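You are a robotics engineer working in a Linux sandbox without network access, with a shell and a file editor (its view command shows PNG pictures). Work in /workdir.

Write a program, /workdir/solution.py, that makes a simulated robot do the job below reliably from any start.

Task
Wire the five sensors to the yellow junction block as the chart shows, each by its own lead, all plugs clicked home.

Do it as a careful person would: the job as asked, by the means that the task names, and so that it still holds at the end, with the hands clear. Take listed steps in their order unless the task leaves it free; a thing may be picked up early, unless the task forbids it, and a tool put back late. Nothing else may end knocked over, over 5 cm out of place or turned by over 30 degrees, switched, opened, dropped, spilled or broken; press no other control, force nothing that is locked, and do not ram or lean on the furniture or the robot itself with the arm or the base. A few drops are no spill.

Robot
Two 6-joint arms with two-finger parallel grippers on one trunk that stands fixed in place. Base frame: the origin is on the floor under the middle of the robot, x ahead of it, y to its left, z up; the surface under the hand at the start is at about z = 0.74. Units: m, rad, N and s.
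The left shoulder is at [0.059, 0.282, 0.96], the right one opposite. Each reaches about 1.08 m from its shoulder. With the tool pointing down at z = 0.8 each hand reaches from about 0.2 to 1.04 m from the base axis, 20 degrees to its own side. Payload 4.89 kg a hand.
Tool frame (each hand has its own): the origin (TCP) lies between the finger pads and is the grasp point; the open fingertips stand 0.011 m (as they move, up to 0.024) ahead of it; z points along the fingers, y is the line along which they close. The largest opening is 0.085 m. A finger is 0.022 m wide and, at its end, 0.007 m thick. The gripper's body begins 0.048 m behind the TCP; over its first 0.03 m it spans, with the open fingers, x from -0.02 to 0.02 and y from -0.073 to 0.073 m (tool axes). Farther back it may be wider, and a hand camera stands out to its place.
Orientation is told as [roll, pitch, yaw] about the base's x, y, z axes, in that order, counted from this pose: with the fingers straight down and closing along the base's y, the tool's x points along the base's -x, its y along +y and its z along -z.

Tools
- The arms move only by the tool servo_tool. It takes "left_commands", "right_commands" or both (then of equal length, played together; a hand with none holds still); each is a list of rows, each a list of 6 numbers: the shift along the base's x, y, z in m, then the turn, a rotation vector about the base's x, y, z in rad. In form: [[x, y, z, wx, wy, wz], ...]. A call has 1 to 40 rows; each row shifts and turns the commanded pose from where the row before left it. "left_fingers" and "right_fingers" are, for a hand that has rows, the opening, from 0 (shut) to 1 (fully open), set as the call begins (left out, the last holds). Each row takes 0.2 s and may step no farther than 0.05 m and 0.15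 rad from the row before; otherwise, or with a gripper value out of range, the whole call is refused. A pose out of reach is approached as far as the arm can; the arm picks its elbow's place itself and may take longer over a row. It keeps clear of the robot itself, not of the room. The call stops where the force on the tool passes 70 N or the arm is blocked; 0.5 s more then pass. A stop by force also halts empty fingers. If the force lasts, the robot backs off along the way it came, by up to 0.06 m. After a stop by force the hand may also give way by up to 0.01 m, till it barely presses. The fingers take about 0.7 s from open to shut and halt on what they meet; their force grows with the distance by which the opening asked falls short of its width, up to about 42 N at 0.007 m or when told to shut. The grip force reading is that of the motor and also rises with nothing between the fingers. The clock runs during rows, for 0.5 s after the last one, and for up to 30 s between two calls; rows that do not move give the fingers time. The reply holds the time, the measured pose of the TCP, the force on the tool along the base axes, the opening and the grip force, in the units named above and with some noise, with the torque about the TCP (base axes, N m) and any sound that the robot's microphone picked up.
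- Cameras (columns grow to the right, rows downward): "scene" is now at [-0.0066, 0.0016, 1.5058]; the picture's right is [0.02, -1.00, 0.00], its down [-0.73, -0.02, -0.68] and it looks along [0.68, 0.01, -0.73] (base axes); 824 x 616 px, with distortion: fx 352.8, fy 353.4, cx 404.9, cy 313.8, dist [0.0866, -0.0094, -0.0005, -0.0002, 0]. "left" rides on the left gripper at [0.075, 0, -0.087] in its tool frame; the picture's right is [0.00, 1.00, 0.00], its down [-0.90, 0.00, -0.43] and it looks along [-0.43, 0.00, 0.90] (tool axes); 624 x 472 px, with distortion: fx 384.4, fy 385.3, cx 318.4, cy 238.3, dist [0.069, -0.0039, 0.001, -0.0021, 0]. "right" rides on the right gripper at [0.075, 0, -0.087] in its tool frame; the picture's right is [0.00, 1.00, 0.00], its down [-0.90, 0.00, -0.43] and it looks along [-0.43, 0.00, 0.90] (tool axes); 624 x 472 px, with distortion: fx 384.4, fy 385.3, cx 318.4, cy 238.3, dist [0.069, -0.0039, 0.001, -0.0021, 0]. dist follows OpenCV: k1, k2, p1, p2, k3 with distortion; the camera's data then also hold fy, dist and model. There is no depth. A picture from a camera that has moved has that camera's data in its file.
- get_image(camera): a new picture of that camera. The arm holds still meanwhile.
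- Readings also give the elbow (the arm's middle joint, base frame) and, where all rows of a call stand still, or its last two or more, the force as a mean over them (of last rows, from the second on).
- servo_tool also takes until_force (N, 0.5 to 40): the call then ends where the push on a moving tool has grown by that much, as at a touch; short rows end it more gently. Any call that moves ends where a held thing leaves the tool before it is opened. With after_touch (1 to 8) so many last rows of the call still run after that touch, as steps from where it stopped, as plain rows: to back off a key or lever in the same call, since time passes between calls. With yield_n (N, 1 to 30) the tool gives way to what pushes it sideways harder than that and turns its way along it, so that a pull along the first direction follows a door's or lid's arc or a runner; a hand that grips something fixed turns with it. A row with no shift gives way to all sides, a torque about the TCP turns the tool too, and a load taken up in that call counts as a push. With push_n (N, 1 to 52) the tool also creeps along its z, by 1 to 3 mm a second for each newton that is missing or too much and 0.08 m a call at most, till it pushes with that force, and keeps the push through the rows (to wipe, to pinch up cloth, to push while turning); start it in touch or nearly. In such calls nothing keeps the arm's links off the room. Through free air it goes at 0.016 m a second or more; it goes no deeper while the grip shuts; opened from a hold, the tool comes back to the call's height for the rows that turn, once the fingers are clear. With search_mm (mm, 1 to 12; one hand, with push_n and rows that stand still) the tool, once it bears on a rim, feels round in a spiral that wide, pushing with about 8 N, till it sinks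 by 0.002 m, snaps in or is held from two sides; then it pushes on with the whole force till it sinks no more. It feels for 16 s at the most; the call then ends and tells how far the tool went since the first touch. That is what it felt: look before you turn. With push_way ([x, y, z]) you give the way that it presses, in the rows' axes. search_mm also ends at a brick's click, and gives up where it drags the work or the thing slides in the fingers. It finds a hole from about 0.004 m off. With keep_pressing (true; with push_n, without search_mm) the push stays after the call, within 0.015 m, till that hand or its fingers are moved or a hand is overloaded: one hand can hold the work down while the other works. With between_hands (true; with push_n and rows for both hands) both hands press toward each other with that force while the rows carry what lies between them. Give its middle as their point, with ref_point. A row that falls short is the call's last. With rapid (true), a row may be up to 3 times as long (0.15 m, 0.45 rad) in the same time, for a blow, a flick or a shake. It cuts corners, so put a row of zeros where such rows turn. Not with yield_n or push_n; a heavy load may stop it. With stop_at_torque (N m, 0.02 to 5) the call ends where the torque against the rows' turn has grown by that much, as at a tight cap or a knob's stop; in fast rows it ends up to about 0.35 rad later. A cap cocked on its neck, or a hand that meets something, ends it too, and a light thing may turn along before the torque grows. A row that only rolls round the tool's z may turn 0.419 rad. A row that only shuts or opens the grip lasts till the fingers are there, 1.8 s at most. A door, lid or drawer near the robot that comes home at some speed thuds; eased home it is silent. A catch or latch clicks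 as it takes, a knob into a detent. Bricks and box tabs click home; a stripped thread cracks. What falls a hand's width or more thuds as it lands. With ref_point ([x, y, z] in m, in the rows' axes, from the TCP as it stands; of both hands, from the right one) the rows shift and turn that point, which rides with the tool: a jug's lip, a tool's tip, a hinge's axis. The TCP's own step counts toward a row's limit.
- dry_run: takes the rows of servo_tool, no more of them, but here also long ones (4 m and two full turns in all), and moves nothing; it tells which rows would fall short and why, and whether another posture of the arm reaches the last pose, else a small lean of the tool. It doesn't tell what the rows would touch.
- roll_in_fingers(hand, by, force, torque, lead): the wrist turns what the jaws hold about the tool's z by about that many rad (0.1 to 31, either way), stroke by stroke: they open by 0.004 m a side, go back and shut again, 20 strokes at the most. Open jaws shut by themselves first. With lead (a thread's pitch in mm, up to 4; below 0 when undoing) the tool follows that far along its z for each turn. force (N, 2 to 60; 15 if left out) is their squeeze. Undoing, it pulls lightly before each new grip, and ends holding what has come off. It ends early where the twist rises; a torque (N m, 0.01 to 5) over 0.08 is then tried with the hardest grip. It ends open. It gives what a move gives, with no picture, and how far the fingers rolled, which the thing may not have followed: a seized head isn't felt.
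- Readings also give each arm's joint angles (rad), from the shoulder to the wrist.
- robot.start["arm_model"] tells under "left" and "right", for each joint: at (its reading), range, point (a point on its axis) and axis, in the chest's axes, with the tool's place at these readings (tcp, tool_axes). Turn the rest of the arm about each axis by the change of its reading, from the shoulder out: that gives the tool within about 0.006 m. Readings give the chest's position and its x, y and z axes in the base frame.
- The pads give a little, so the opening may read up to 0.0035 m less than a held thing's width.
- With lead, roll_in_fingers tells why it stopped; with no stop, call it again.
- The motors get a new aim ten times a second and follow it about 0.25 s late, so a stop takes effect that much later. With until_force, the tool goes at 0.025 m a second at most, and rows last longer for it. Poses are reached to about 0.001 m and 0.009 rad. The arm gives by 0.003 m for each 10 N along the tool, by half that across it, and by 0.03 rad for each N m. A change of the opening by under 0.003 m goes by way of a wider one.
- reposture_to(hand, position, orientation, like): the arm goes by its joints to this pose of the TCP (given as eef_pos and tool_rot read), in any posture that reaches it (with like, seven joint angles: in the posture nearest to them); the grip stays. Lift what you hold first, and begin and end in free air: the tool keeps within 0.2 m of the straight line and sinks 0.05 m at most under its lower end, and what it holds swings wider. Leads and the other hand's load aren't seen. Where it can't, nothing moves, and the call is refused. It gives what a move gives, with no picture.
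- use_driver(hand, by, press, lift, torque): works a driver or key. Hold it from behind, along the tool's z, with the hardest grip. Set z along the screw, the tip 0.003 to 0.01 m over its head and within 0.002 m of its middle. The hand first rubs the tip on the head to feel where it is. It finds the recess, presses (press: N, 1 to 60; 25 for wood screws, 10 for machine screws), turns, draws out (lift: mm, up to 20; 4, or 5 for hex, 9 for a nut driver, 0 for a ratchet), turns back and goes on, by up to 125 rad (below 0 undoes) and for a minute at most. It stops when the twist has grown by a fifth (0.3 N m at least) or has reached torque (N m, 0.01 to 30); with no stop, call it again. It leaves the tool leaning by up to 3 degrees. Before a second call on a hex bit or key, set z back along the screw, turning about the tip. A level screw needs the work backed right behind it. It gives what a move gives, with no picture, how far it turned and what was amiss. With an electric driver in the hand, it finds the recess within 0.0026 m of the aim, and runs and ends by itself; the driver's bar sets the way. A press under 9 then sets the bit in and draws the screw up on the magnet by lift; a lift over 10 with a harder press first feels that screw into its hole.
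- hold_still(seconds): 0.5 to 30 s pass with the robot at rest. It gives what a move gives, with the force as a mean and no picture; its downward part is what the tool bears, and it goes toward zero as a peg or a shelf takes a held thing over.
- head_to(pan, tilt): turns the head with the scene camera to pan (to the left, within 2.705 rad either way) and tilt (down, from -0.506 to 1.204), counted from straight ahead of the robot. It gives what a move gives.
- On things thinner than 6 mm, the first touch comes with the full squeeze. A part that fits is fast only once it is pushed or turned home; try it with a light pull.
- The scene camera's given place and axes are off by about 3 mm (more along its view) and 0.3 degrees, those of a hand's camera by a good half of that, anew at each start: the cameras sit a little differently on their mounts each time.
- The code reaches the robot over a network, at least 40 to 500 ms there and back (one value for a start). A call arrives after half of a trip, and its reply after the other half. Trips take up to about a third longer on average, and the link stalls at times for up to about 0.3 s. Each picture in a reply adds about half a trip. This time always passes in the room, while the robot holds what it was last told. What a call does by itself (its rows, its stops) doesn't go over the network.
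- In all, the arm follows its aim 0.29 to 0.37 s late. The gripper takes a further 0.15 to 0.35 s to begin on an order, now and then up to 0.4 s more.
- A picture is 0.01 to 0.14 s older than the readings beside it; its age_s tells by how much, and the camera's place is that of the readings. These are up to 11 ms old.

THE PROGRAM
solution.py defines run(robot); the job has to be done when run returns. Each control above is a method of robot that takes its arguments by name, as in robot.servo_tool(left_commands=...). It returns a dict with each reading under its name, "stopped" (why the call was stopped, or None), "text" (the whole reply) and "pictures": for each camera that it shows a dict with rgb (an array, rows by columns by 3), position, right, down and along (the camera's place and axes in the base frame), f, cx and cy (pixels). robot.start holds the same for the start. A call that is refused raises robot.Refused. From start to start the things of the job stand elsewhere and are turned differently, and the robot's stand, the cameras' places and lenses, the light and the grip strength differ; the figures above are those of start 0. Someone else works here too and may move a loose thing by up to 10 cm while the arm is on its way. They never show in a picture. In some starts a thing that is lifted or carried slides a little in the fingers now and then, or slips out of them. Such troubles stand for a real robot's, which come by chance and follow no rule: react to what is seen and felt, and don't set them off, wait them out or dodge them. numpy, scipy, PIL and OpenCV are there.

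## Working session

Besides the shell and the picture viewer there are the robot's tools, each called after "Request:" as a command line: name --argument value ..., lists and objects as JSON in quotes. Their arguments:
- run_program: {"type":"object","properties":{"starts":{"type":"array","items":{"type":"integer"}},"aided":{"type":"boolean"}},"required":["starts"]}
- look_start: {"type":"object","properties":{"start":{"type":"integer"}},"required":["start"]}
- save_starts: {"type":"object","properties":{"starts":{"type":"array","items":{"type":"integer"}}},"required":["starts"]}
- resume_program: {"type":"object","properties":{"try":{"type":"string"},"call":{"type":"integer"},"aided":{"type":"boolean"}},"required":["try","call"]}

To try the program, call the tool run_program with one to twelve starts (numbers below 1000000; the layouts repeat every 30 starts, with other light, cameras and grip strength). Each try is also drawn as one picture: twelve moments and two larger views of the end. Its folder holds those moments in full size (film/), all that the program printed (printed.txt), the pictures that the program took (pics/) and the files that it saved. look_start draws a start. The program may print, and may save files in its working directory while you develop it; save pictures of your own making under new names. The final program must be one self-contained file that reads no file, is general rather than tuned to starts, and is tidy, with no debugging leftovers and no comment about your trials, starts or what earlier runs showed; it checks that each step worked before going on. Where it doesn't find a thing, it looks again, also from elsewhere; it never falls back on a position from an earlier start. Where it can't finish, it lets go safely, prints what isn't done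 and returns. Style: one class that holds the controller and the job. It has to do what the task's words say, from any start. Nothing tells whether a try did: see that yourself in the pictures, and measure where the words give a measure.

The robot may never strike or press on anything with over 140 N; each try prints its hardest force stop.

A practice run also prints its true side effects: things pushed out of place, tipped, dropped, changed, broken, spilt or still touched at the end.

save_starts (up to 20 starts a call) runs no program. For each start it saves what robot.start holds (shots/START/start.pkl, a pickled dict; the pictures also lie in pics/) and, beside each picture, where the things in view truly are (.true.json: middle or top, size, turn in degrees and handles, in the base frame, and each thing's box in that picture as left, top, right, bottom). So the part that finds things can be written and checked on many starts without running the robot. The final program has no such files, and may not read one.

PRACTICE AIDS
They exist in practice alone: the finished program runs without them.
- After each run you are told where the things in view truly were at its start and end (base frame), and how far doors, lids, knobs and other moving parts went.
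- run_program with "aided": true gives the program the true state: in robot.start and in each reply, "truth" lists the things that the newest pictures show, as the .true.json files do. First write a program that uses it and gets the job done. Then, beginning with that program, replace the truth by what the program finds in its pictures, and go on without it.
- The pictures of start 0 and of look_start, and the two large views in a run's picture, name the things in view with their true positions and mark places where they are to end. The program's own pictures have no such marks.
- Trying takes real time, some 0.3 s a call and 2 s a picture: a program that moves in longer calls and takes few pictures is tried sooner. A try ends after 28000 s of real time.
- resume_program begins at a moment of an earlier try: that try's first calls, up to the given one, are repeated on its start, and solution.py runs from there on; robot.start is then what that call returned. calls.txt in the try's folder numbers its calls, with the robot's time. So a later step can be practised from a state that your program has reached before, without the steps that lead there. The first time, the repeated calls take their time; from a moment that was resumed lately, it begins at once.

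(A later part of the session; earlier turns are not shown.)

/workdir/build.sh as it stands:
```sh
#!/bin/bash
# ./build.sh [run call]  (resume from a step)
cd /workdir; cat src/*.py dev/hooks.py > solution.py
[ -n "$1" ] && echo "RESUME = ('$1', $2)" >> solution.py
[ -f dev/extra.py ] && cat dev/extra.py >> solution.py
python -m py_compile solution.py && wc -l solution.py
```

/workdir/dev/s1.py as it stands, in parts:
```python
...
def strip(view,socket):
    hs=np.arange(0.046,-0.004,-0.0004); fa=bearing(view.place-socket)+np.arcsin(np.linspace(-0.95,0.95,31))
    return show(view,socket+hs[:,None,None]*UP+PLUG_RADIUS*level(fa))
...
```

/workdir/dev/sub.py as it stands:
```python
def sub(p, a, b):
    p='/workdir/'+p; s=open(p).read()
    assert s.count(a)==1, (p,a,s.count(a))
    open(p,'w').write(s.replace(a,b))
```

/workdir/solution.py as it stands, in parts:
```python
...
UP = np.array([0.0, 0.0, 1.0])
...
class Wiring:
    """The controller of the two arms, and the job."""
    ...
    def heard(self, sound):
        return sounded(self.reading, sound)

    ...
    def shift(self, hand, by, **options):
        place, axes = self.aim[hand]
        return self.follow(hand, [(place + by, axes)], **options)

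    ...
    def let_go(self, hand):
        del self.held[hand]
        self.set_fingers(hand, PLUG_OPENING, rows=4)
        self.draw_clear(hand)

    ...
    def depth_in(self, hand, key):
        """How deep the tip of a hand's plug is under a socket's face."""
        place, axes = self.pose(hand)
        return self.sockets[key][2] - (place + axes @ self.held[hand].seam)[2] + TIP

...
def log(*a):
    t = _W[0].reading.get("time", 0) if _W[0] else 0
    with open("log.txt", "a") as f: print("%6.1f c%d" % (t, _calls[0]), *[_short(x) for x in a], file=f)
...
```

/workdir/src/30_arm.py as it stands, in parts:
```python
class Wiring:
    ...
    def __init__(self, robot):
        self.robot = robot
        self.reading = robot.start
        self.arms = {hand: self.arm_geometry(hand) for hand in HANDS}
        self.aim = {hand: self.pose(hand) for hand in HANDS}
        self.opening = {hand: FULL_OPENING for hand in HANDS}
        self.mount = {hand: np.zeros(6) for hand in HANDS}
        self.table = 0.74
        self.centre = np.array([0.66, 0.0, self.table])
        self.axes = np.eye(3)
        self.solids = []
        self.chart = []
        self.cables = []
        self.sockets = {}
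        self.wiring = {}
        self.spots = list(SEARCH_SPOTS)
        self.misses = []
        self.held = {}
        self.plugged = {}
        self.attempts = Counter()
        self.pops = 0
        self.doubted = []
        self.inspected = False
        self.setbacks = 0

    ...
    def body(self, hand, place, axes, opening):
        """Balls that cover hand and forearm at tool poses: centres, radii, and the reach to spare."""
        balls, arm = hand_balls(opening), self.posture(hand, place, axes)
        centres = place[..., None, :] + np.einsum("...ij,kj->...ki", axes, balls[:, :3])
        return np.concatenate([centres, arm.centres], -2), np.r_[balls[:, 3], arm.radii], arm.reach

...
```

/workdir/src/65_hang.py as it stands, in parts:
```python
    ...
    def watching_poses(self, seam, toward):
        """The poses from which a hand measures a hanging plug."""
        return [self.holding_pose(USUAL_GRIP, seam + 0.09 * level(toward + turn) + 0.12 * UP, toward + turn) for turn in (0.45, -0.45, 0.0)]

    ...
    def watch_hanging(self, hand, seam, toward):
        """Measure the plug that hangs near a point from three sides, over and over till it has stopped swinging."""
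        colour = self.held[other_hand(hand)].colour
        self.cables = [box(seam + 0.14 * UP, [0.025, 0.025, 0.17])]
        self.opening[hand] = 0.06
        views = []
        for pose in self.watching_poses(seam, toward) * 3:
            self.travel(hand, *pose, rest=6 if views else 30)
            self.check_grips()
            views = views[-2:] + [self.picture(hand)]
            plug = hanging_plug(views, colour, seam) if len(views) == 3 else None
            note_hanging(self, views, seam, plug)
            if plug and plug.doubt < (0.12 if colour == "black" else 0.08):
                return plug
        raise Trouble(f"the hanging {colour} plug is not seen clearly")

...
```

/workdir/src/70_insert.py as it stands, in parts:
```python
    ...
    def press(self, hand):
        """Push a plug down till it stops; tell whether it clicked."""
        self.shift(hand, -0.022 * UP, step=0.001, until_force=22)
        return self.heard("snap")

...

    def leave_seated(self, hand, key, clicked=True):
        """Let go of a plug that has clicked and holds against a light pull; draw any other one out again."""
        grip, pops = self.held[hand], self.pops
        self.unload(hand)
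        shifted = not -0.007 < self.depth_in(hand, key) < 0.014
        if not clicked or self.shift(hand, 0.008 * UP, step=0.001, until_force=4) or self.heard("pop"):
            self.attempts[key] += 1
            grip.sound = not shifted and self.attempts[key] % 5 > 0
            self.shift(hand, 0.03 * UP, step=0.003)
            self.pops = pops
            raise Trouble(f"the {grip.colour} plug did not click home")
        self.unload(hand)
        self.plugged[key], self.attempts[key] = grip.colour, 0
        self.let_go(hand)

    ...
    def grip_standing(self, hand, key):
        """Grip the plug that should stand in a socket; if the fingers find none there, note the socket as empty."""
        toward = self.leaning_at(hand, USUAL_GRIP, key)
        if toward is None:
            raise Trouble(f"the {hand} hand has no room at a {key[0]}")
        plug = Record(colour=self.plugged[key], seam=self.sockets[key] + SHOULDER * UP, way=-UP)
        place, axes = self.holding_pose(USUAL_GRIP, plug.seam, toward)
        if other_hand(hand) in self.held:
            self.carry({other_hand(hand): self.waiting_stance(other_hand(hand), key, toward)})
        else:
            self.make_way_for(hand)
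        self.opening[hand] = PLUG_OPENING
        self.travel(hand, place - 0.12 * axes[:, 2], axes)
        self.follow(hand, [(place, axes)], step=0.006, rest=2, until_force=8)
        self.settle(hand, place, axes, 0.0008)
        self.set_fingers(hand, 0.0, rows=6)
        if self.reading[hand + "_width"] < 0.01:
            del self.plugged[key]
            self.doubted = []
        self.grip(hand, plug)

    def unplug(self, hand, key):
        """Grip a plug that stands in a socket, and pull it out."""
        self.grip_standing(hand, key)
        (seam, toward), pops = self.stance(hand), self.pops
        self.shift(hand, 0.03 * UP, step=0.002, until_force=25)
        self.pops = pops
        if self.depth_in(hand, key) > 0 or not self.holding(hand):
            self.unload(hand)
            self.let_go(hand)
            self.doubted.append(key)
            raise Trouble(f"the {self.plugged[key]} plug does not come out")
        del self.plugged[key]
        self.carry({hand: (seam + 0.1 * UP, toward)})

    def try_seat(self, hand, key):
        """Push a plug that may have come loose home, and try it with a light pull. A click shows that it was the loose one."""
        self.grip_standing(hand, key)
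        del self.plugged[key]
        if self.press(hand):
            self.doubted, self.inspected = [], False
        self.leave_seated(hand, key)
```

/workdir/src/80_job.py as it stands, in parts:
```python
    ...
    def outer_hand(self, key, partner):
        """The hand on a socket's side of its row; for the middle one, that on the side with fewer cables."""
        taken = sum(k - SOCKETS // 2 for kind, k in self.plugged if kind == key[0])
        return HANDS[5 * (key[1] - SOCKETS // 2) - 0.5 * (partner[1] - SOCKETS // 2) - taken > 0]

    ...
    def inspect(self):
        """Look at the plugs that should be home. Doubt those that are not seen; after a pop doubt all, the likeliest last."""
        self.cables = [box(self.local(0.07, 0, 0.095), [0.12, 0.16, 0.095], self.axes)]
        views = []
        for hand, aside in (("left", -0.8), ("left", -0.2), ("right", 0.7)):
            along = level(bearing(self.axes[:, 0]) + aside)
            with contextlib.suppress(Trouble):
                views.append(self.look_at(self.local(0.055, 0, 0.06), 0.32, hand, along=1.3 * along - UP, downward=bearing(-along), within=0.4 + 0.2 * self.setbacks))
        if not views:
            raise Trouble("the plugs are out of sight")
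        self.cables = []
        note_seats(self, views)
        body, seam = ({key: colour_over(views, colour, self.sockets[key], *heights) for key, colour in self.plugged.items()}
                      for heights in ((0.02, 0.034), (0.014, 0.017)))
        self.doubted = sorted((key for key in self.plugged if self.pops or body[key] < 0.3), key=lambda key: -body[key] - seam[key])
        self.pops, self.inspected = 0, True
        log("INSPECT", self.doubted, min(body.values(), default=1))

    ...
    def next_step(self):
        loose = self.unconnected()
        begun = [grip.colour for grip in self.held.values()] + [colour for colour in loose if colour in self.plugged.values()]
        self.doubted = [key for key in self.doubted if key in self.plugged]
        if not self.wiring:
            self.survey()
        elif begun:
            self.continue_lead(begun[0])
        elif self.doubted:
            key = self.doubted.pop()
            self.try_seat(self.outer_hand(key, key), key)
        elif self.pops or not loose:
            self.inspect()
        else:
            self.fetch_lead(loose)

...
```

```bash
cd /workdir && cp -r src old/src_H4 && mv dev/extra.py old/extra_030.py && cd dev && python - <<'E'
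from sub import sub
sub('src/65_hang.py','''        views = []
        for pose in self.watching_poses(seam, toward) * 3:''','''        views, seams = [], []
        for pose in self.watching_poses(seam, toward) * 3:''')
sub('src/65_hang.py','''            if plug and plug.doubt < (0.12 if colour == "black" else 0.08):
                return plug
''','''            seams = seams[-2:] + [plug.seam] if plug and plug.doubt < 0.3 else []
            steady = len(seams) == 3 and np.ptp(seams, axis=0).max() < 0.0012
            if steady or (plug and plug.doubt < (0.12 if colour == "black" else 0.08)):
                return plug
''')
sub('src/30_arm.py','self.doubted = []','self.doubted = {}')
sub('src/70_insert.py','''            del self.plugged[key]
            self.doubted = []
''','''            del self.plugged[key]
            self.doubted = {}
''')
sub('src/70_insert.py','self.doubted.append(key)','self.doubted[key] = 1.0')
sub('src/70_insert.py','''    def try_seat(self, hand, key):
        """Push a plug that may have come loose home, and try it with a light pull. A click shows that it was the loose one."""
        self.grip_standing(hand, key)
        del self.plugged[key]
        if self.press(hand):
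            self.doubted, self.inspected = [], False
        self.leave_seated(hand, key)
''','''    def try_seat(self, hand, key, looks_home):
        """Push a plug that may have come loose home. A click shows that it was the loose one; without a click it has to look home."""
        self.grip_standing(hand, key)
        del self.plugged[key]
        clicked = self.press(hand)
        if clicked:
            self.doubted, self.inspected = {}, False
        self.leave_seated(hand, key, clicked or looks_home)
''')
sub('src/70_insert.py','def leave_seated(self, hand, key, clicked=True):','def leave_seated(self, hand, key, clicked):')
sub('src/80_job.py','''"""Look at the plugs that should be home. Doubt those that are not seen; after a pop doubt all, the likeliest last."""''',
'''"""Look at the plugs that should be home. Doubt those that are not seen, and after a pop all, each by how well it shows."""''')
sub('src/80_job.py','''        self.doubted = sorted((key for key in self.plugged if self.pops or body[key] < 0.3), key=lambda key: -body[key] - seam[key])
''','''        self.doubted = {key: min(body[key], seam[key]) if self.pops else 1.0 for key in self.plugged if self.pops or body[key] < 0.3}
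''')
sub('src/80_job.py','''        self.doubted = [key for key in self.doubted if key in self.plugged]
''','''        self.doubted = {key: shown for key, shown in self.doubted.items() if key in self.plugged}
''')
sub('src/80_job.py','''            key = self.doubted.pop()
            self.try_seat(self.outer_hand(key, key), key)
''','''            key = min(self.doubted, key=self.doubted.get)
            self.try_seat(self.outer_hand(key, key), key, self.doubted.pop(key) > 0.1)
''')
E
cd ..; cat src/40_survey.py src/15_rings.py src/17_chart.py; cat dev/lint.py
```

```text
    # ---------------------------------------------------------------- the block, the sensors and the chart

    def find_block(self):
        """Find the yellow block roughly, with the head camera."""
        for pan in (None, 0.0, 0.45, -0.45):
            if pan is not None:
                self.reading = self.call(self.robot.head_to, pan=pan, tilt=0.83)
            view = self.picture("scene")
            for pixels in blobs(colour_layer(view, "yellow") > 0.5, 150):
                points = at_height(view, pixels, self.table + 0.7 * BLOCK_HEIGHT)
                middle, way = long_axis(points)
                if 0.24 < np.ptp(points @ way) < 0.36 and np.linalg.norm(middle[:2]) < 1.1:
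                    self.axes = axes_from(UP, np.cross(way * np.sign(way[1]), UP))
                    self.centre = np.r_[middle[:2], self.table] + 0.008 * self.axes[:, 0]
                    self.solids = [box(self.local(0.08, 0, 0.03), [0.13, 0.2, 0.04], self.axes)]
                    self.chart = [box(self.local(0.4, 0, 0.13), [0.14, 0.45, 0.14], self.axes)]
                    return
        raise Trouble("the yellow block is not to be seen")

    def measure_sockets(self, views):
        """Fit the two rows of sockets and the seats of both hand cameras to the rings in these views."""
        rows = []
        for guess, reach in ((self.local(0, 0, BLOCK_HEIGHT), 0.05), (self.local(0.15, 0, SENSOR_HEIGHT), 0.08)):
            score, middle, turn = find_row(views, guess, self.axes, reach)
            if score < 0.45:
                raise Trouble("the sockets are not to be seen")
            rows.append(np.r_[middle, turn])
        first = np.r_[rows[0], rows[1], np.zeros(12)]
        spread = np.r_[[1, 1, 0.0002, 1, 1, 1, 1, 1], ([0.0015] * 3 + [0.004] * 3) * 2]

        def unpack(values):
            self.mount = dict(zip(HANDS, values[8:].reshape(2, 6)))
            for view in views:
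                self.place_view(view, self.mount[view.camera])
            return np.concatenate([row_of_sockets(row[:3], row[3]) for row in values[:8].reshape(2, 4)])

        def misfit(values):
            sockets = unpack(values)
            errors = [(project(view, sockets[k]) - pixel) / 0.25 for view, k, pixel in seen]
            return np.r_[np.ravel(errors), (values - first) / spread, (values[6] - values[2] - SENSOR_HEIGHT + BLOCK_HEIGHT) / 0.001]

        values = first
        for reach in (0.006, 0.003):
            seen = [(view, k, ring_pixel(view, socket, reach)) for k, socket in enumerate(unpack(values)) for view in views]
            seen = [sighting for sighting in seen if sighting[2] is not None]
            if len(seen) < 5 * len(views):
                raise Trouble("too few sockets are to be seen")
            values = least_squares(misfit, values, x_scale=1e-3, loss="soft_l1").x
        error = np.median(np.abs(misfit(values)[:2 * len(seen)]))
        log("sockets", values[:8].round(4), (values[8:] * 1000).round(1), len(seen), error)
        if error > 3:
            raise Trouble("the views of the sockets do not agree")
        self.sockets = dict(zip(itertools.product(("port", "sensor"), range(SOCKETS)), unpack(values)))
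        self.table = values[2] - BLOCK_HEIGHT
        self.centre, self.axes = np.r_[values[:2], self.table], axes_from(UP, level(values[3]))
        foot, axes = np.r_[values[4:6], self.table], axes_from(UP, level(values[7]))
        self.solids = [box(self.local(-0.006, 0, BLOCK_HEIGHT / 2), [0.026, 0.147, BLOCK_HEIGHT / 2], self.axes),
                       box(foot + UP * SENSOR_HEIGHT / 2, [0.018, 0.138, SENSOR_HEIGHT / 2], axes),
                       box(foot + axes @ [0.036, 0, 0.015], [0.018, 0.152, 0.015], axes)]

    def label_sheet(self, key):
        """The points of a socket's label: on a sensor's front, or on the block before a port."""
        ahead, left = self.axes[:, 0], self.axes[:, 1]
        if key[0] == "sensor":
            return sheet(self.sockets[key] - 0.0175 * ahead - 0.016 * UP, -UP, -left, 0.009, 0.025, 0.0005)
        return sheet(self.sockets[key] - 0.0235 * ahead, -ahead, -left, 0.009, 0.009, 0.0004)

    def match_chart(self, view, chart, label_views):
        """For each colour on the chart, the sensor and the port whose labels match its row; or None."""
        found = []
        for kind, offset, half in (("sensor", -0.165, 0.06), ("port", 0.139, 0.026)):
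            cells = [chart.middle + ((row - 2) * ROW_PITCH - 0.0065) * chart.down + offset * chart.right for row in range(SOCKETS)]
            cells = [ink_on(view, sheet(cell, chart.down, chart.right, 0.0185, half, 0.0008)) for cell in cells]
            labels = [[ink_on(other, self.label_sheet((kind, k))) for other in label_views] for k in range(SOCKETS)]
            labels = [[label for label in seen if label is not None] for seen in labels]
            if any(cell is None for cell in cells) or not all(labels):
                return None
            cells = [cut_out(cell) for cell in cells]
            if kind == "sensor":
                sizes = [[(width, min(round(width * len(cell) / len(cell.T)), 30)) for width in range(64, 86, 3)] for cell in cells]
            else:
                sizes = [list(itertools.product((14, 17, 20, 23), (27, 30)))] * len(cells)
            scores = [max(([likeness(cell, label, size) for cell, size in zip(cells, sizes)] for label in seen), key=max) for seen in labels]
            order = pairing(np.array(scores).T)
            if order is None:
                return None
            found.append([(kind, k) for k in order])
        return dict(zip(chart.colours, zip(*found)))

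    def read_chart(self, label_views):
        """Find the chart, note it as an obstacle, and read which lead joins which sockets."""
        spot, chart = self.local(0.33, 0, 0.12), None
        for hand, distance, aside in (("left", 0.56, 0), ("right", 0.5, 0), ("left", 0.5, 0.2), ("right", 0.5, -0.2),
                                      ("left", 0.44, 0), ("right", 0.6, 0)):
            target = spot + (aside * self.axes[:, 1] if chart is None else 0)
            view = self.look_at(target, distance, hand, along=unit(self.axes[:, 0] - 0.75 * UP), downward=0, raised=0.05)
            seen = chart_pose(view)
            if seen is None:
                continue
            chart = seen
            spot = chart.middle - 0.024 * chart.right
            back = np.cross(UP, chart.right)
            self.chart = [box(spot - 0.033 * chart.down, [0.005, 0.215, 0.155], axes_from(-chart.down, back)),
                          box(np.r_[spot[:2], self.table + 0.05] + 0.07 * back, [0.06, 0.21, 0.06], axes_from(UP, back))]
            wiring = self.match_chart(view, chart, label_views)
            if wiring:
                return wiring
        raise Trouble("the chart cannot be read")

    def survey(self):
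        """Measure the sockets from several sides with both hands, then read the chart."""
        for hand in HANDS:
            self.park(hand)
        self.find_block()
        views, middle, farther = [], self.local(0.062, 0, 0.04), 0.02 * (self.setbacks % 4)
        for hand, side in zip(HANDS, (1, -1)):
            views.append(self.look_at(middle, 0.28 + farther, hand, along=0.7 * self.axes[:, 0] - UP, downward=0, raised=0.06))
            views += [self.look_at(middle, 0.27 + farther, hand, downward=side * toward, raised=0.0) for toward in (1.57, -1.4)]
        self.measure_sockets(views)
        self.wiring = self.read_chart(views)
def ring_scores(view, points, step):
    """How well each point of a sheet matches the middle of a socket's light ring."""
    count = round(0.0125 / step)
    radius = step * np.hypot(*np.mgrid[-count:count + 1, -count:count + 1])
    pattern = np.clip((RING_RADIUS - radius) / 0.0006 + 0.5, 0, 1) - 0.6 * np.clip((HOLE_RADIUS - radius) / 0.0006 + 0.5, 0, 1)
    drawn = np.minimum(sample(view, np.ascontiguousarray(view.image[..., 2]), points), 1.0)
    drawn = cv2.copyMakeBorder(drawn, count, count, count, count, cv2.BORDER_REPLICATE)
    scores = cv2.matchTemplate(drawn, pattern.astype(np.float32), cv2.TM_CCOEFF_NORMED)
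    contrast = cv2.matchTemplate(drawn, (pattern - pattern.mean()).astype(np.float32), cv2.TM_CCORR) / pattern.var() / pattern.size
    return scores * np.clip(contrast / 0.15, 0, 1)


def find_row(views, centre, axes, reach):
    """The middle and the bearing of the row of sockets near a point, and how well it matches."""
    step = 0.001
    points = sheet(centre, axes[:, 0], axes[:, 1], reach, reach + 2.5 * SOCKET_PITCH, step)
    scores = np.mean([cv2.dilate(np.maximum(ring_scores(v, points, step), 0), np.ones((5, 5))) for v in views], 0)
    scores = cv2.GaussianBlur(scores, (0, 0), 1.5)
    best = (0.0, centre, 0.0)
    for turn in np.radians(np.arange(-15, 15.1, 0.5)):
        pitch = SOCKET_PITCH / step * np.array([-np.sin(turn), np.cos(turn)])
        total = sum(np.roll(scores, np.round(k * pitch).astype(int), (0, 1)) for k in range(-2, 3)) / SOCKETS
        peak = np.unravel_index(np.argmax(total), total.shape)
        if total[peak] > best[0]:
            best = (total[peak], points[peak], bearing(axes[:, 0]) + turn)
    return best


def ring_pixel(view, near, reach=0.005):
    """The pixel of the middle of the ring that lies near a point, or None."""
    step = 0.0002
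    points = sheet(near, level(0), level(np.pi / 2), reach + 0.013, reach + 0.013, step)
    inner = slice(round(0.013 / step), -round(0.013 / step))
    scores = ring_scores(view, points, step)[inner, inner]
    weights = np.maximum(scores - 0.97 * scores.max(), 0)
    rim = near + RING_RADIUS * level(np.arange(8) * np.pi / 4)
    if scores.max() < 0.6 or sample(view, view.clear, rim).min() < 0.5:
        return None
    return project(view, np.tensordot(weights, points[inner, inner]) / weights.sum())


def row_of_sockets(middle, turn):
    """The sockets of a row, from the robot's left to its right."""
    return middle + np.outer(np.arange(2, -3, -1) * SOCKET_PITCH, level(turn + np.pi / 2))




def chart_bars(view):
    """The two ends (pixels) of the chart's bar of each bright colour, or None."""
    bright = [colour for colour in LEADS if colour != "black"]
    options = []
    for colour in bright:
        bars = []
        for pixels in blobs(colour_layer(view, colour) > 0.4, 40)[:8]:
            middle, way = long_axis(pixels)
            along, across = (pixels - middle) @ way, (pixels - middle) @ [-way[1], way[0]]
            if 6 < np.ptp(along) / (np.ptp(across) + 1) < 16:
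                ends = middle + np.outer([along.min() - 0.5, along.max() + 0.5], way)
                bars.append(ends[np.argsort(-bearing(rays(view, ends)))])
        options.append(bars)
    best, least = None, 0.35
    for bars in itertools.product(*options):
        bars = np.array(bars)
        spans = bars[:, 1] - bars[:, 0]
        length = np.linalg.norm(spans.mean(0))
        unlike = np.abs(spans - spans.mean(0)).max() / length + max(np.ptp(bars.mean(1), axis=0).max() / length - 1.3, 0)
        if unlike < least:
            best, least = dict(zip(bright, bars)), unlike
    return best


def chart_pose(view):
    """The chart's middle bar, its down and right, and the colours of its rows; or None."""
    bars = chart_bars(view)
    if bars is None:
        return None
    order = sorted(bars, key=lambda colour: -rays(view, bars[colour].mean(0))[2])
    pixels = np.array([bars[colour] for colour in order])
    ways = rays(view, pixels).mean(0)
    guess = view.place + unit(ways.sum(0)) * BAR_LENGTH / np.linalg.norm(ways[1] - ways[0])

    def frame(values):
        yaw, lean = values[3:]
        return values[:3], -np.cos(lean) * UP - np.sin(lean) * level(yaw), level(yaw - np.pi / 2)

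    def along_bars(values, rows, shares):
        middle, down, right = frame(values)
        return middle + (np.array(rows)[:, None, None] - 2) * ROW_PITCH * down + np.array(shares)[:, None] * BAR_LENGTH * right

    for black in range(5):
        rows = [row for row in range(5) if row != black]
        fit = least_squares(lambda values: (project(view, along_bars(values, rows, [-0.5, 0.5])) - pixels).ravel(), np.r_[guess, 0, 0.5])
        dark = sample(view, colour_layer(view, "black"), along_bars(fit.x, [black], np.linspace(-0.45, 0.45, 30))).mean()
        if np.abs(fit.fun).max() < 3 and dark > 0.6:
            middle, down, right = frame(fit.x)
            return Record(middle=middle, down=down, right=right, colours=order[:black] + ["black"] + order[black:])
    return None


def ink_on(view, points):
    """How dark the print is at each point of a sheet, from 0 to 1; None if a part is hidden."""
    if sample(view, view.clear, points).min() < 0.5:
        return None
    grey = sample(view, np.ascontiguousarray(view.image[..., 1]), points)
    paper, dark = np.percentile(grey, [85, 1.5])
    return np.clip((paper - grey) / max(paper - dark, 1e-3), 0, 1).astype(np.float32)


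def cut_out(ink):
    """The letters in a cell of the chart, without the margin and the ruled lines."""
    marks = cv2.morphologyEx((ink > 0.55).astype(np.uint8), cv2.MORPH_OPEN, np.ones((4, 2)))
    return ink[ndimage.find_objects(marks)[0]] if marks.any() else ink


def likeness(letters, label, sizes):
    """How well cut-out letters, drawn at the best of these sizes, match somewhere on a label."""
    patterns = (np.pad(cv2.resize(letters, size, interpolation=cv2.INTER_AREA), 2) for size in sizes)
    return max(cv2.matchTemplate(label, cv2.GaussianBlur(pattern, (0, 0), 1.2), cv2.TM_CCOEFF_NORMED).max() for pattern in patterns)


def pairing(scores):
    """The column that goes with each row of a table of scores, or None if that is in doubt."""
    totals = sorted((scores[range(len(scores)), order].sum(), order) for order in itertools.permutations(range(len(scores))))
    log("pairing", totals[-1], totals[-1][0] - totals[-2][0])
    return totals[-1][1] if totals[-1][0] - totals[-2][0] > 0.1 else None
import ast,builtins,sys,re
src=open(sys.argv[1]).read(); tree=ast.parse(src)
top=set(dir(builtins))
for n in ast.walk(tree):
    if isinstance(n,(ast.FunctionDef,ast.ClassDef)): top.add(n.name)
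    if isinstance(n,(ast.Import,ast.ImportFrom)): top|={(a.asname or a.name).split('.')[0] for a in n.names}
for n in tree.body:
    if isinstance(n,ast.Assign): top|={m.id for t in n.targets for m in ast.walk(t) if isinstance(m,ast.Name)}
def check(f,outer):
    loc=set(outer)
    for m in ast.walk(f):
        if isinstance(m,ast.arg): loc.add(m.arg)
        if isinstance(m,ast.Name) and not isinstance(m.ctx,ast.Load): loc.add(m.id)
        if isinstance(m,ast.ExceptHandler) and m.name: loc.add(m.name)
    used={m.id for m in ast.walk(f) if isinstance(m,ast.Name) and isinstance(m.ctx,ast.Load)}
    for u in used-loc: print('undefined',u,'in',f.name)
    for u in loc-outer-used-{'self','_'}: print('unused',u,'in',f.name)
for n in tree.body:
    if isinstance(n,ast.FunctionDef): check(n,top)
    if isinstance(n,ast.ClassDef):
        for f in n.body:
            if isinstance(f,ast.FunctionDef): check(f,top)
W=[n for n in tree.body if isinstance(n,ast.ClassDef) and n.name=='Wiring'][0]
attrs={f.name for f in W.body if isinstance(f,ast.FunctionDef)}|{m.attr for m in ast.walk(W) if isinstance(m,ast.Attribute) and isinstance(m.ctx,ast.Store)}
for m in ast.walk(W):
    if isinstance(m,ast.Attribute) and isinstance(m.value,ast.Name) and m.value.id=='self' and m.attr not in attrs: print('no attr',m.attr)
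for name in sorted((top-set(dir(builtins)))|attrs):
    if len(re.findall(r'\b'+name+r'\b',src))<2: print('never used',name)
```

```bash
cd /workdir && cat > dev/final.py <<'E'
import glob,re,sys
parts=[]
for f in sorted(glob.glob('/workdir/src/*.py')):
    lines=[l for l in open(f).read().split('\n') if not re.match(r'\s*(log|note_\w+)\(',l)]
    parts.append('\n'.join(lines).strip('\n'))
out=parts[0]
for p in parts[1:]:
    out+=('\n\n' if p.startswith('    ') else '\n\n\n')+p
open(sys.argv[1] if len(sys.argv)>1 else '/workdir/solution.py','w').write(out+'\n')
E
python dev/final.py /tmp/f.py && python dev/lint.py /tmp/f.py; wc /tmp/f.py; awk '{print length}' /tmp/f.py | sort -n | tail -25 | tr '\n' ' '; grep -nE "log\(|note_" /tmp/f.py
cat > dev/extra.py <<'E'

# ---- fault injection
_step0 = Wiring.next_step
def _step(w):
    if not hasattr(w, "mode"):
        w.mode = [1, 1, 1, 5, 1][int(abs(w.robot.start["left_eef_pos"][0] + w.robot.start["right_eef_pos"][1]) * 1e4) % 5]; w.fired = False
        print("mode", w.mode); log("MODE", w.mode)
    n = len(w.plugged)
    if not w.fired and not w.held and n == {1: 8, 5: 6}.get(w.mode):
        w.fired = True
        if w.mode == 5: w.pops = 1; return
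        key = list(w.plugged)[int(abs(w.robot.start["left_eef_pos"][1]) * 1e4) % 8]
        hand, colour = w.outer_hand(key, key), w.plugged[key]
        log("INJECT", key)
        w.grip_standing(hand, key)
        for _ in range(12):
            w.shift(hand, 0.001 * UP, rest=1)
            if w.pops: break
        w.shift(hand, -0.01 * UP, step=0.001, until_force=2); log("rest", w.depth_in(hand, key), w.heard("snap"))
        w.let_go(hand)
        return
    return _step0(w)
Wiring.next_step = _step
E
./build.sh
```

```text
never used __init__
never used run
 1590 10343 86118 /tmp/f.py
132 132 132 133 133 133 133 134 135 136 137 138 138 140 140 141 142 142 142 143 145 153 155 158 166 1708 solution.py
```

Request:
run_program --starts '[167,170,171,173,174,175,176,177,178,179]' --aided true

```text
start 167: the program ran to its end; ended at 914 s after 320 calls; force stops 0; side effects: none; picture: runs/031_start167/film.png
truly, at the start (base frame, m): green lead middle [0.525, 0.389, 0.743]; green plug middle [0.556, 0.264, 0.747], turned -155.0 degrees; green plug middle [0.6, 0.285, 0.747], turned 25.0 degrees; orange lead middle [0.788, -0.313, 0.743]; orange plug middle [0.714, -0.208, 0.747], turned 25.0 degrees; orange plug middle [0.758, -0.188, 0.747], turned 25.0 degrees; black lead middle [0.732, 0.284, 0.743]; black plug middle [0.712, 0.157, 0.747], turned -178.0 degrees; black plug middle [0.76, 0.159, 0.747], turned 2.0 degrees; blue lead middle [0.497, -0.26, 0.741]; blue plug middle [0.54, -0.139, 0.747], turned -31.0 degrees; blue plug middle [0.581, -0.163, 0.747], turned -31.0 degrees; red lead middle [0.641, 0.428, 0.743]; red plug middle [0.683, 0.307, 0.747], turned -150.0 degrees; red plug middle [0.725, 0.33, 0.747], turned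 30.0 degrees
truly, at the end (base frame, m): green lead middle [0.525, 0.389, 0.743]; green plug middle [0.556, 0.264, 0.748], turned -155.0 degrees; green plug middle [0.6, 0.285, 0.748], turned 25.0 degrees; orange lead middle [0.788, -0.313, 0.743]; orange plug middle [0.714, -0.208, 0.747], turned 25.0 degrees; orange plug middle [0.758, -0.188, 0.747], turned 25.0 degrees; black lead middle [0.575, -0.072, 0.75]; black plug middle [0.581, 0.041, 0.748], turned -99.0 degrees; black plug middle [0.619, -0.097, 0.749], turned 39.0 degrees; blue lead middle [0.497, -0.26, 0.741]; blue plug middle [0.54, -0.138, 0.748], turned -31.0 degrees; blue plug middle [0.581, -0.163, 0.747], turned -31.0 degrees; red lead middle [0.743, 0.014, 0.81]; red plug middle [0.666, 0.05, 0.789], turned 148.0 degrees; red plug middle [0.8, -0.062, 0.819], turned 128.0 degrees
mode 5
Setback: the black plug did not click home.
Setback: the black plug did not click home.
Setback: the black plug did not click home.
Setback: the black plug did not click home.
Setback: the black plug did not click home.
Setback: no clear way for the left hand.
Setback: no clear way for the left hand.
Setback: the hanging black plug is not seen clearly.
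Not done: these leads are not connected: green, orange, black, blue.
plugged 2 t 913.9

start 170: the program ran to its end; ended at 1404 s after 464 calls; force stops 0; side effects: none; picture: runs/031_start170/film.png
truly, at the start (base frame, m): green lead middle [0.605, 0.325, 0.743]; green plug middle [0.579, 0.199, 0.747], turned 178.0 degrees; green plug middle [0.627, 0.198, 0.747], turned -1.0 degrees; orange lead middle [0.85, -0.385, 0.743]; orange plug middle [0.782, -0.276, 0.747], turned 21.0 degrees; orange plug middle [0.827, -0.259, 0.747], turned 21.0 degrees; black lead middle [0.917, 0.351, 0.743]; black plug middle [0.867, 0.233, 0.747], turned 167.0 degrees; black plug middle [0.914, 0.223, 0.747], turned -12.0 degrees; blue lead middle [0.601, -0.301, 0.743]; blue plug middle [0.635, -0.177, 0.747], turned -26.0 degrees; blue plug middle [0.678, -0.198, 0.747], turned 154.0 degrees; red lead middle [0.756, 0.364, 0.743]; red plug middle [0.686, 0.256, 0.747], turned 158.0 degrees; red plug middle [0.731, 0.238, 0.747], turned -22.0 degrees
truly, at the end (base frame, m): green lead middle [0.817, 0.0, 0.841]; green plug middle [0.717, -0.056, 0.789], turned 74.0 degrees; green plug middle [0.85, 0.112, 0.819], turned 90.0 degrees; orange lead middle [0.79, 0.033, 0.804]; orange plug middle [0.716, 0.112, 0.789], turned 34.0 degrees; orange plug middle [0.85, 0.056, 0.819], turned 168.0 degrees; black lead middle [0.797, -0.069, 0.809]; black plug middle [0.85, 0.0, 0.819], turned 92.0 degrees; black plug middle [0.716, -0.112, 0.789], turned 18.0 degrees; blue lead middle [0.821, 0.045, 0.838]; blue plug middle [0.717, 0.056, 0.789], turned 134.0 degrees; blue plug middle [0.85, -0.055, 0.819], turned 85.0 degrees; red lead middle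 [0.83, 0.0, 0.85]; red plug middle [0.85, -0.11, 0.819], turned 76.0 degrees; red plug middle [0.717, 0.0, 0.789], turned -168.0 degrees
mode 5
Setback: the orange plug has slipped out of the left hand.
Done: all five leads are connected.
plugged 10 t 1404.0

start 171: the program ran to its end; ended at 2276 s after 754 calls; force stops 0; side effects: none; picture: runs/031_start171/film.png
truly, at the start (base frame, m): green lead middle [0.527, 0.347, 0.743]; green plug middle [0.572, 0.227, 0.747], turned -149.0 degrees; green plug middle [0.613, 0.252, 0.747], turned 32.0 degrees; orange lead middle [0.854, -0.301, 0.743]; orange plug middle [0.791, -0.189, 0.747], turned 19.0 degrees; orange plug middle [0.836, -0.174, 0.747], turned 19.0 degrees; black lead middle [0.827, 0.439, 0.743]; black plug middle [0.786, 0.318, 0.747], turned 172.0 degrees; black plug middle [0.834, 0.311, 0.747], turned -8.0 degrees; blue lead middle [0.72, -0.322, 0.743]; blue plug middle [0.647, -0.216, 0.747], turned 24.0 degrees; blue plug middle [0.691, -0.197, 0.747], turned -156.0 degrees; red lead middle [0.659, 0.384, 0.743]; red plug middle [0.69, 0.259, 0.747], turned -156.0 degrees; red plug middle [0.734, 0.279, 0.747], turned 25.0 degrees
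truly, at the end (base frame, m): green lead middle [0.788, 0.033, 0.846]; green plug middle [0.667, -0.006, 0.789], turned 17.0 degrees; green plug middle [0.8, 0.161, 0.819], turned 95.0 degrees; orange lead middle [0.866, 0.141, 0.77]; orange plug middle [0.838, 0.089, 0.795], turned -141.0 degrees; black lead middle [0.749, -0.018, 0.807]; black plug middle [0.8, 0.05, 0.819], turned 95.0 degrees; black plug middle [0.666, -0.062, 0.789], turned 17.0 degrees; blue lead middle [0.776, 0.1, 0.849]; blue plug middle [0.666, 0.106, 0.789], turned 164.0 degrees; blue plug middle [0.8, -0.006, 0.819], turned -81.0 degrees; red lead middle [0.769, 0.045, 0.837]; red plug middle [0.8, -0.063, 0.819], turned 166.0 degrees; red plug middle [0.667, 0.05, 0.789], turned -179.0 degrees
mode 1
Setback: the orange plug was not gripped well.
Setback: a hand was stopped: stopped in row 4 (left hand): the held thing left the tool; the commanded pose is now the measured one.
Setback: the orange plug has slipped out of the left hand.
Setback: the blue plug was not gripped well.
Setback: the blue plug was not gripped well.
Setback: the blue cable was not pinched.
Setback: the blue cable was not pinched.
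Setback: no loose lead is to be seen within reach.
Setback: no loose lead is to be seen within reach.
Setback: no loose lead is to be seen within reach.
Setback: no loose lead is to be seen within reach.
Setback: no loose lead is to be seen within reach.
Setback: no loose lead is to be seen within reach.
Setback: no loose lead is to be seen within reach.
Setback: no loose lead is to be seen within reach.
Not done: these leads are not connected: orange.
plugged 8 t 2275.6

start 173: the program ran to its end; ended at 1134 s after 429 calls; force stops 0; side effects: none; picture: runs/031_start173/film.png
truly, at the start (base frame, m): green lead middle [0.393, 0.176, 0.74]; green plug middle [0.429, 0.052, 0.747], turned -152.0 degrees; green plug middle [0.471, 0.075, 0.747], turned -152.0 degrees; orange lead middle [0.645, -0.407, 0.743]; orange plug middle [0.584, -0.293, 0.747], turned 17.0 degrees; orange plug middle [0.63, -0.279, 0.747], turned 18.0 degrees; black lead middle [0.665, 0.303, 0.745]; black plug middle [0.67, 0.175, 0.747], turned -166.0 degrees; black plug middle [0.717, 0.185, 0.747], turned -166.0 degrees; blue lead middle [0.392, -0.402, 0.74]; blue plug middle [0.448, -0.287, 0.747], turned -38.0 degrees; blue plug middle [0.486, -0.316, 0.747], turned -38.0 degrees; red lead middle [0.591, 0.329, 0.744]; red plug middle [0.527, 0.208, 0.747], turned 161.0 degrees; red plug middle [0.578, 0.21, 0.747], turned -22.0 degrees; wiring chart middle [0.911, -0.064, 0.873], turned -81.0 degrees
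truly, at the end (base frame, m): green lead middle [0.684, -0.056, 0.855]; green plug middle [0.7, 0.062, 0.819], turned 140.0 degrees; green plug middle [0.566, -0.106, 0.789], turned -164.0 degrees; orange lead middle [0.632, -0.013, 0.806]; orange plug middle [0.566, 0.062, 0.789], turned 38.0 degrees; orange plug middle [0.7, 0.006, 0.819], turned 140.0 degrees; black lead middle [0.598, -0.045, 0.841]; black plug middle [0.7, -0.049, 0.819], turned -179.0 degrees; black plug middle [0.566, -0.161, 0.789], turned 161.0 degrees; blue lead middle [0.665, -0.011, 0.818]; blue plug middle [0.566, 0.006, 0.789], turned 154.0 degrees; blue plug middle [0.7, -0.106, 0.819], turned -96.0 degrees; red lead middle [0.678, -0.053, 0.862]; red plug middle [0.566, -0.05, 0.789], turned 177.0 degrees; red plug middle [0.7, -0.162, 0.819], turned -50.0 degrees
mode 5
Setback: no clear way for the right hand.
Done: all five leads are connected.
plugged 10 t 1134.4

start 174: the program ran to its end; ended at 1175 s after 439 calls; force stops 0; side effects: none; picture: runs/031_start174/film.png
truly, at the start (base frame, m): green lead middle [0.471, 0.348, 0.743]; green plug middle [0.47, 0.22, 0.747], turned -170.0 degrees; green plug middle [0.518, 0.229, 0.747], turned 11.0 degrees; orange lead middle [0.692, -0.253, 0.743]; orange plug middle [0.705, -0.125, 0.747], turned -16.0 degrees; orange plug middle [0.751, -0.139, 0.747], turned -16.0 degrees; black lead middle [0.697, 0.447, 0.744]; black plug middle [0.712, 0.323, 0.747], turned 20.0 degrees; black plug middle [0.762, 0.331, 0.747], turned 18.0 degrees; blue lead middle [0.617, -0.247, 0.743]; blue plug middle [0.601, -0.12, 0.747], turned -3.0 degrees; blue plug middle [0.649, -0.123, 0.747], turned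 176.0 degrees; red lead middle [0.635, 0.434, 0.744]; red plug middle [0.607, 0.309, 0.747], turned 178.0 degrees; red plug middle [0.656, 0.307, 0.747], turned -1.0 degrees; wiring chart middle [0.945, 0.123, 0.873], turned -77.0 degrees
truly, at the end (base frame, m): green lead middle [0.737, 0.099, 0.839]; green plug middle [0.616, 0.044, 0.789], turned 40.0 degrees; green plug middle [0.75, 0.213, 0.822], turned 94.0 degrees; orange lead middle [0.657, 0.126, 0.82]; orange plug middle [0.616, 0.212, 0.789], turned -21.0 degrees; orange plug middle [0.751, 0.157, 0.819], turned -19.0 degrees; black lead middle [0.725, 0.0, 0.845]; black plug middle [0.616, -0.012, 0.789], turned 57.0 degrees; black plug middle [0.75, 0.1, 0.819], turned 93.0 degrees; blue lead middle [0.733, 0.147, 0.834]; blue plug middle [0.616, 0.156, 0.789], turned -172.0 degrees; blue plug middle [0.75, 0.044, 0.819], turned 87.0 degrees; red lead middle [0.697, 0.078, 0.818]; red plug middle [0.616, 0.1, 0.789], turned 171.0 degrees; red plug middle [0.75, -0.012, 0.819], turned 127.0 degrees
mode 1
Setback: the orange plug was not gripped well.
Done: all five leads are connected.
plugged 10 t 1175.1

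start 175: the program ran to its end; ended at 2179 s after 831 calls; force stops 0; side effects: none; picture: runs/031_start175/film.png
truly, at the start (base frame, m): green lead middle [0.664, 0.302, 0.743]; green plug middle [0.616, 0.183, 0.747], turned 168.0 degrees; green plug middle [0.663, 0.174, 0.747], turned -11.0 degrees; orange lead middle [0.804, -0.34, 0.745]; orange plug middle [0.792, -0.213, 0.748], turned -170.0 degrees; orange plug middle [0.84, -0.216, 0.747], turned 174.0 degrees; black lead middle [1.016, 0.367, 0.743]; black plug middle [0.933, 0.268, 0.747], turned 150.0 degrees; black plug middle [0.975, 0.245, 0.747], turned -29.0 degrees; blue lead middle [0.75, -0.284, 0.743]; blue plug middle [0.661, -0.19, 0.747], turned 34.0 degrees; blue plug middle [0.702, -0.165, 0.747], turned -146.0 degrees; red lead middle [0.764, 0.386, 0.743]; red plug middle [0.723, 0.264, 0.747], turned 172.0 degrees; red plug middle [0.771, 0.258, 0.747], turned -7.0 degrees
truly, at the end (base frame, m): green lead middle [0.854, 0.051, 0.856]; green plug middle [0.9, 0.161, 0.819], turned 93.0 degrees; green plug middle [0.765, -0.006, 0.789], turned -62.0 degrees; orange lead middle [0.827, 0.182, 0.821]; orange plug middle [0.9, 0.105, 0.82], turned 46.0 degrees; orange plug middle [0.766, 0.162, 0.789], turned -157.0 degrees; black lead middle [0.808, 0.029, 0.812]; black plug middle [0.9, 0.049, 0.819], turned -68.0 degrees; black plug middle [0.766, -0.062, 0.789], turned 38.0 degrees; blue lead middle [0.836, 0.063, 0.811]; blue plug middle [0.766, 0.106, 0.789], turned 89.0 degrees; blue plug middle [0.9, -0.007, 0.819], turned 53.0 degrees; red lead middle [0.877, 0.044, 0.858]; red plug middle [0.9, -0.062, 0.819], turned 170.0 degrees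; red plug middle [0.766, 0.05, 0.789], turned 167.0 degrees
mode 1
Setback: the orange plug was not gripped well.
Setback: the hanging orange plug is out of reach.
Setback: the orange plug did not click home.
Setback: the orange plug did not click home.
Setback: the orange plug did not click home.
Setback: the orange plug did not click home.
Setback: the blue plug was not gripped well.
Setback: the blue plug was not gripped well.
Setback: the blue plug did not click home.
Setback: the blue plug has slipped out of the right hand.
Setback: the red plug was not gripped well.
Done: all five leads are connected.
plugged 10 t 2178.5

start 176: the program ran to its end; ended at 1831 s after 676 calls; force stops 0; side effects: none; picture: runs/031_start176/film.png
truly, at the start (base frame, m): green lead middle [0.726, 0.322, 0.743]; green plug middle [0.663, 0.21, 0.747], turned 161.0 degrees; green plug middle [0.709, 0.195, 0.747], turned -18.0 degrees; orange lead middle [0.785, -0.398, 0.743]; orange plug middle [0.805, -0.271, 0.747], turned -20.0 degrees; orange plug middle [0.85, -0.287, 0.747], turned -20.0 degrees; black lead middle [0.937, 0.319, 0.743]; black plug middle [0.886, 0.201, 0.747], turned 167.0 degrees; black plug middle [0.933, 0.191, 0.747], turned -13.0 degrees; blue lead middle [0.649, -0.428, 0.743]; blue plug middle [0.674, -0.302, 0.747], turned -22.0 degrees; blue plug middle [0.719, -0.32, 0.747], turned 158.0 degrees; red lead middle [0.857, 0.312, 0.743]; red plug middle [0.791, 0.202, 0.747], turned 159.0 degrees; red plug middle [0.836, 0.186, 0.747], turned -20.0 degrees
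truly, at the end (base frame, m): green lead middle [0.888, -0.048, 0.832]; green plug middle [0.766, -0.106, 0.789], turned 5.0 degrees; green plug middle [0.9, 0.062, 0.819], turned 100.0 degrees; orange lead middle [0.839, -0.02, 0.805]; orange plug middle [0.9, 0.006, 0.819], turned 42.0 degrees; orange plug middle [0.766, 0.062, 0.789], turned 31.0 degrees; black lead middle [0.844, -0.1, 0.807]; black plug middle [0.9, -0.05, 0.819], turned 113.0 degrees; black plug middle [0.766, -0.162, 0.789], turned 31.0 degrees; blue lead middle [0.85, -0.038, 0.815]; blue plug middle [0.767, 0.006, 0.789], turned 169.0 degrees; blue plug middle [0.9, -0.106, 0.819], turned 89.0 degrees; red lead middle [0.82, -0.093, 0.82]; red plug middle [0.9, -0.162, 0.819], turned -88.0 degrees; red plug middle [0.766, -0.05, 0.789], turned -149.0 degrees
mode 1
solution.py:1639: RuntimeWarning: invalid value encountered in arccos
  log("  held", tag, ((t["centre"] - c) @ R * 1000).round(1), "tilt", np.degrees(np.arccos(abs((R @ h.way)[2]))).round(1), t["tilt"], "width", w.reading[hand + "_width"])
Setback: the left hand does not get to its pose.
Setback: the blue plug was not gripped well.
Setback: the blue plug did not click home.
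Setback: the red plug was not gripped well.
Setback: the red plug was not gripped well.
Done: all five leads are connected.
plugged 10 t 1830.6

start 177: the program ran to its end; ended at 1212 s after 477 calls; force stops 0; side effects: none; picture: runs/031_start177/film.png
truly, at the start (base frame, m): green lead middle [0.623, 0.235, 0.743]; green plug middle [0.551, 0.129, 0.747], turned 156.0 degrees; green plug middle [0.595, 0.11, 0.747], turned -23.0 degrees; orange lead middle [0.721, -0.44, 0.743]; orange plug middle [0.732, -0.312, 0.747], turned -16.0 degrees; orange plug middle [0.778, -0.325, 0.747], turned -16.0 degrees; black lead middle [0.776, 0.166, 0.744]; black plug middle [0.723, 0.05, 0.747], turned -15.0 degrees; black plug middle [0.77, 0.037, 0.747], turned -15.0 degrees; blue lead middle [0.544, -0.432, 0.743]; blue plug middle [0.538, -0.304, 0.747], turned -8.0 degrees; blue plug middle [0.586, -0.31, 0.747], turned 172.0 degrees; red lead middle [0.746, 0.261, 0.743]; red plug middle [0.702, 0.141, 0.747], turned 170.0 degrees; red plug middle [0.749, 0.133, 0.747], turned -9.0 degrees
truly, at the end (base frame, m): green lead middle [0.766, -0.099, 0.832]; green plug middle [0.8, 0.012, 0.819], turned 94.0 degrees; green plug middle [0.666, -0.156, 0.789], turned -28.0 degrees; orange lead middle [0.715, -0.042, 0.857]; orange plug middle [0.8, -0.044, 0.819], turned 68.0 degrees; orange plug middle [0.666, 0.012, 0.789], turned -67.0 degrees; black lead middle [0.75, -0.179, 0.809]; black plug middle [0.8, -0.1, 0.819], turned 92.0 degrees; black plug middle [0.666, -0.212, 0.789], turned -7.0 degrees; blue lead middle [0.786, -0.062, 0.831]; blue plug middle [0.666, -0.044, 0.789], turned 152.0 degrees; blue plug middle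 [0.8, -0.156, 0.819], turned 83.0 degrees; red lead middle [0.781, -0.105, 0.853]; red plug middle [0.8, -0.211, 0.819], turned 90.0 degrees; red plug middle [0.667, -0.099, 0.79], turned 172.0 degrees
mode 1
Setback: the orange plug was not gripped well.
Setback: the orange plug did not click home.
Setback: the green plug did not click home.
Done: all five leads are connected.
plugged 10 t 1211.9

start 178: the program ran to its end; ended at 1054 s after 385 calls; force stops 0; side effects: none; picture: runs/031_start178/film.png
truly, at the start (base frame, m): green lead middle [0.712, 0.368, 0.743]; green plug middle [0.665, 0.249, 0.747], turned 169.0 degrees; green plug middle [0.712, 0.24, 0.747], turned -11.0 degrees; orange lead middle [0.819, -0.308, 0.745]; orange plug middle [0.837, -0.185, 0.747], turned -1.0 degrees; orange plug middle [0.88, -0.204, 0.749], turned 164.0 degrees; black lead middle [0.962, 0.42, 0.743]; black plug middle [0.889, 0.314, 0.747], turned 156.0 degrees; black plug middle [0.933, 0.295, 0.747], turned -23.0 degrees; blue lead middle [0.734, -0.253, 0.743]; blue plug middle [0.658, -0.149, 0.747], turned 26.0 degrees; blue plug middle [0.702, -0.129, 0.747], turned 25.0 degrees; red lead middle [0.849, 0.395, 0.743]; red plug middle [0.784, 0.284, 0.747], turned 160.0 degrees; red plug middle [0.83, 0.268, 0.747], turned -19.0 degrees
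truly, at the end (base frame, m): green lead middle [0.852, 0.066, 0.823]; green plug middle [0.9, 0.162, 0.819], turned 106.0 degrees; green plug middle [0.767, -0.006, 0.789], turned -7.0 degrees; orange lead middle [0.844, 0.157, 0.806]; orange plug middle [0.9, 0.105, 0.819], turned -164.0 degrees; orange plug middle [0.767, 0.163, 0.789], turned -135.0 degrees; black lead middle [0.849, -0.023, 0.808]; black plug middle [0.9, 0.05, 0.819], turned 100.0 degrees; black plug middle [0.766, -0.062, 0.789], turned 22.0 degrees; blue lead middle [0.849, 0.064, 0.811]; blue plug middle [0.9, -0.005, 0.821], turned 93.0 degrees; blue plug middle [0.767, 0.106, 0.789], turned 151.0 degrees; red lead middle [0.876, 0.046, 0.836]; red plug middle [0.9, -0.063, 0.819], turned 127.0 degrees; red plug middle [0.766, 0.05, 0.789], turned -177.0 degrees
mode 1
Done: all five leads are connected.
plugged 10 t 1053.5

start 179: the program ran to its end; ended at 1737 s after 658 calls; force stops 0; side effects: none; picture: runs/031_start179/film.png
truly, at the start (base frame, m): green lead middle [0.587, 0.237, 0.743]; green plug middle [0.529, 0.122, 0.747], turned 163.0 degrees; green plug middle [0.575, 0.109, 0.747], turned -16.0 degrees; orange lead middle [0.767, -0.386, 0.743]; orange plug middle [0.721, -0.266, 0.747], turned 10.0 degrees; orange plug middle [0.769, -0.258, 0.747], turned 10.0 degrees; black lead middle [0.877, 0.356, 0.743]; black plug middle [0.786, 0.265, 0.747], turned 145.0 degrees; black plug middle [0.826, 0.238, 0.747], turned -34.0 degrees; blue lead middle [0.606, -0.345, 0.743]; blue plug middle [0.591, -0.217, 0.747], turned -4.0 degrees; blue plug middle [0.639, -0.22, 0.747], turned 176.0 degrees; red lead middle [0.718, 0.306,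 0.743]; red plug middle [0.712, 0.177, 0.747], turned -172.0 degrees; red plug middle [0.76, 0.184, 0.747], turned 8.0 degrees
truly, at the end (base frame, m): green lead middle [0.748, 0.021, 0.807]; green plug middle [0.8, 0.111, 0.819], turned 101.0 degrees; green plug middle [0.666, -0.056, 0.789], turned -47.0 degrees; orange lead middle [0.732, 0.04, 0.806]; orange plug middle [0.666, 0.112, 0.789], turned 33.0 degrees; orange plug middle [0.8, 0.056, 0.819], turned 115.0 degrees; black lead middle [0.748, -0.077, 0.809]; black plug middle [0.8, 0.0, 0.819], turned 87.0 degrees; black plug middle [0.666, -0.112, 0.789], turned 10.0 degrees; blue lead middle [0.788, 0.039, 0.832]; blue plug middle [0.666, 0.056, 0.789], turned 168.0 degrees; blue plug middle [0.8, -0.056, 0.819], turned 82.0 degrees; red lead middle [0.71, -0.066, 0.827]; red plug middle [0.666, 0.0, 0.789], turned 27.0 degrees; red plug middle [0.8, -0.112, 0.819], turned 178.0 degrees
mode 1
Setback: the blue plug was not gripped well.
solution.py:1639: RuntimeWarning: invalid value encountered in arccos
  log("  held", tag, ((t["centre"] - c) @ R * 1000).round(1), "tilt", np.degrees(np.arccos(abs((R @ h.way)[2]))).round(1), t["tilt"], "width", w.reading[hand + "_width"])
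Setback: the red plug was not gripped well.
Setback: the red plug was not gripped well.
Setback: the green plug did not click home.
Setback: the red plug did not click home.
Setback: the red plug has shifted in the fingers.
Done: all five leads are connected.
plugged 10 t 1737.2
```

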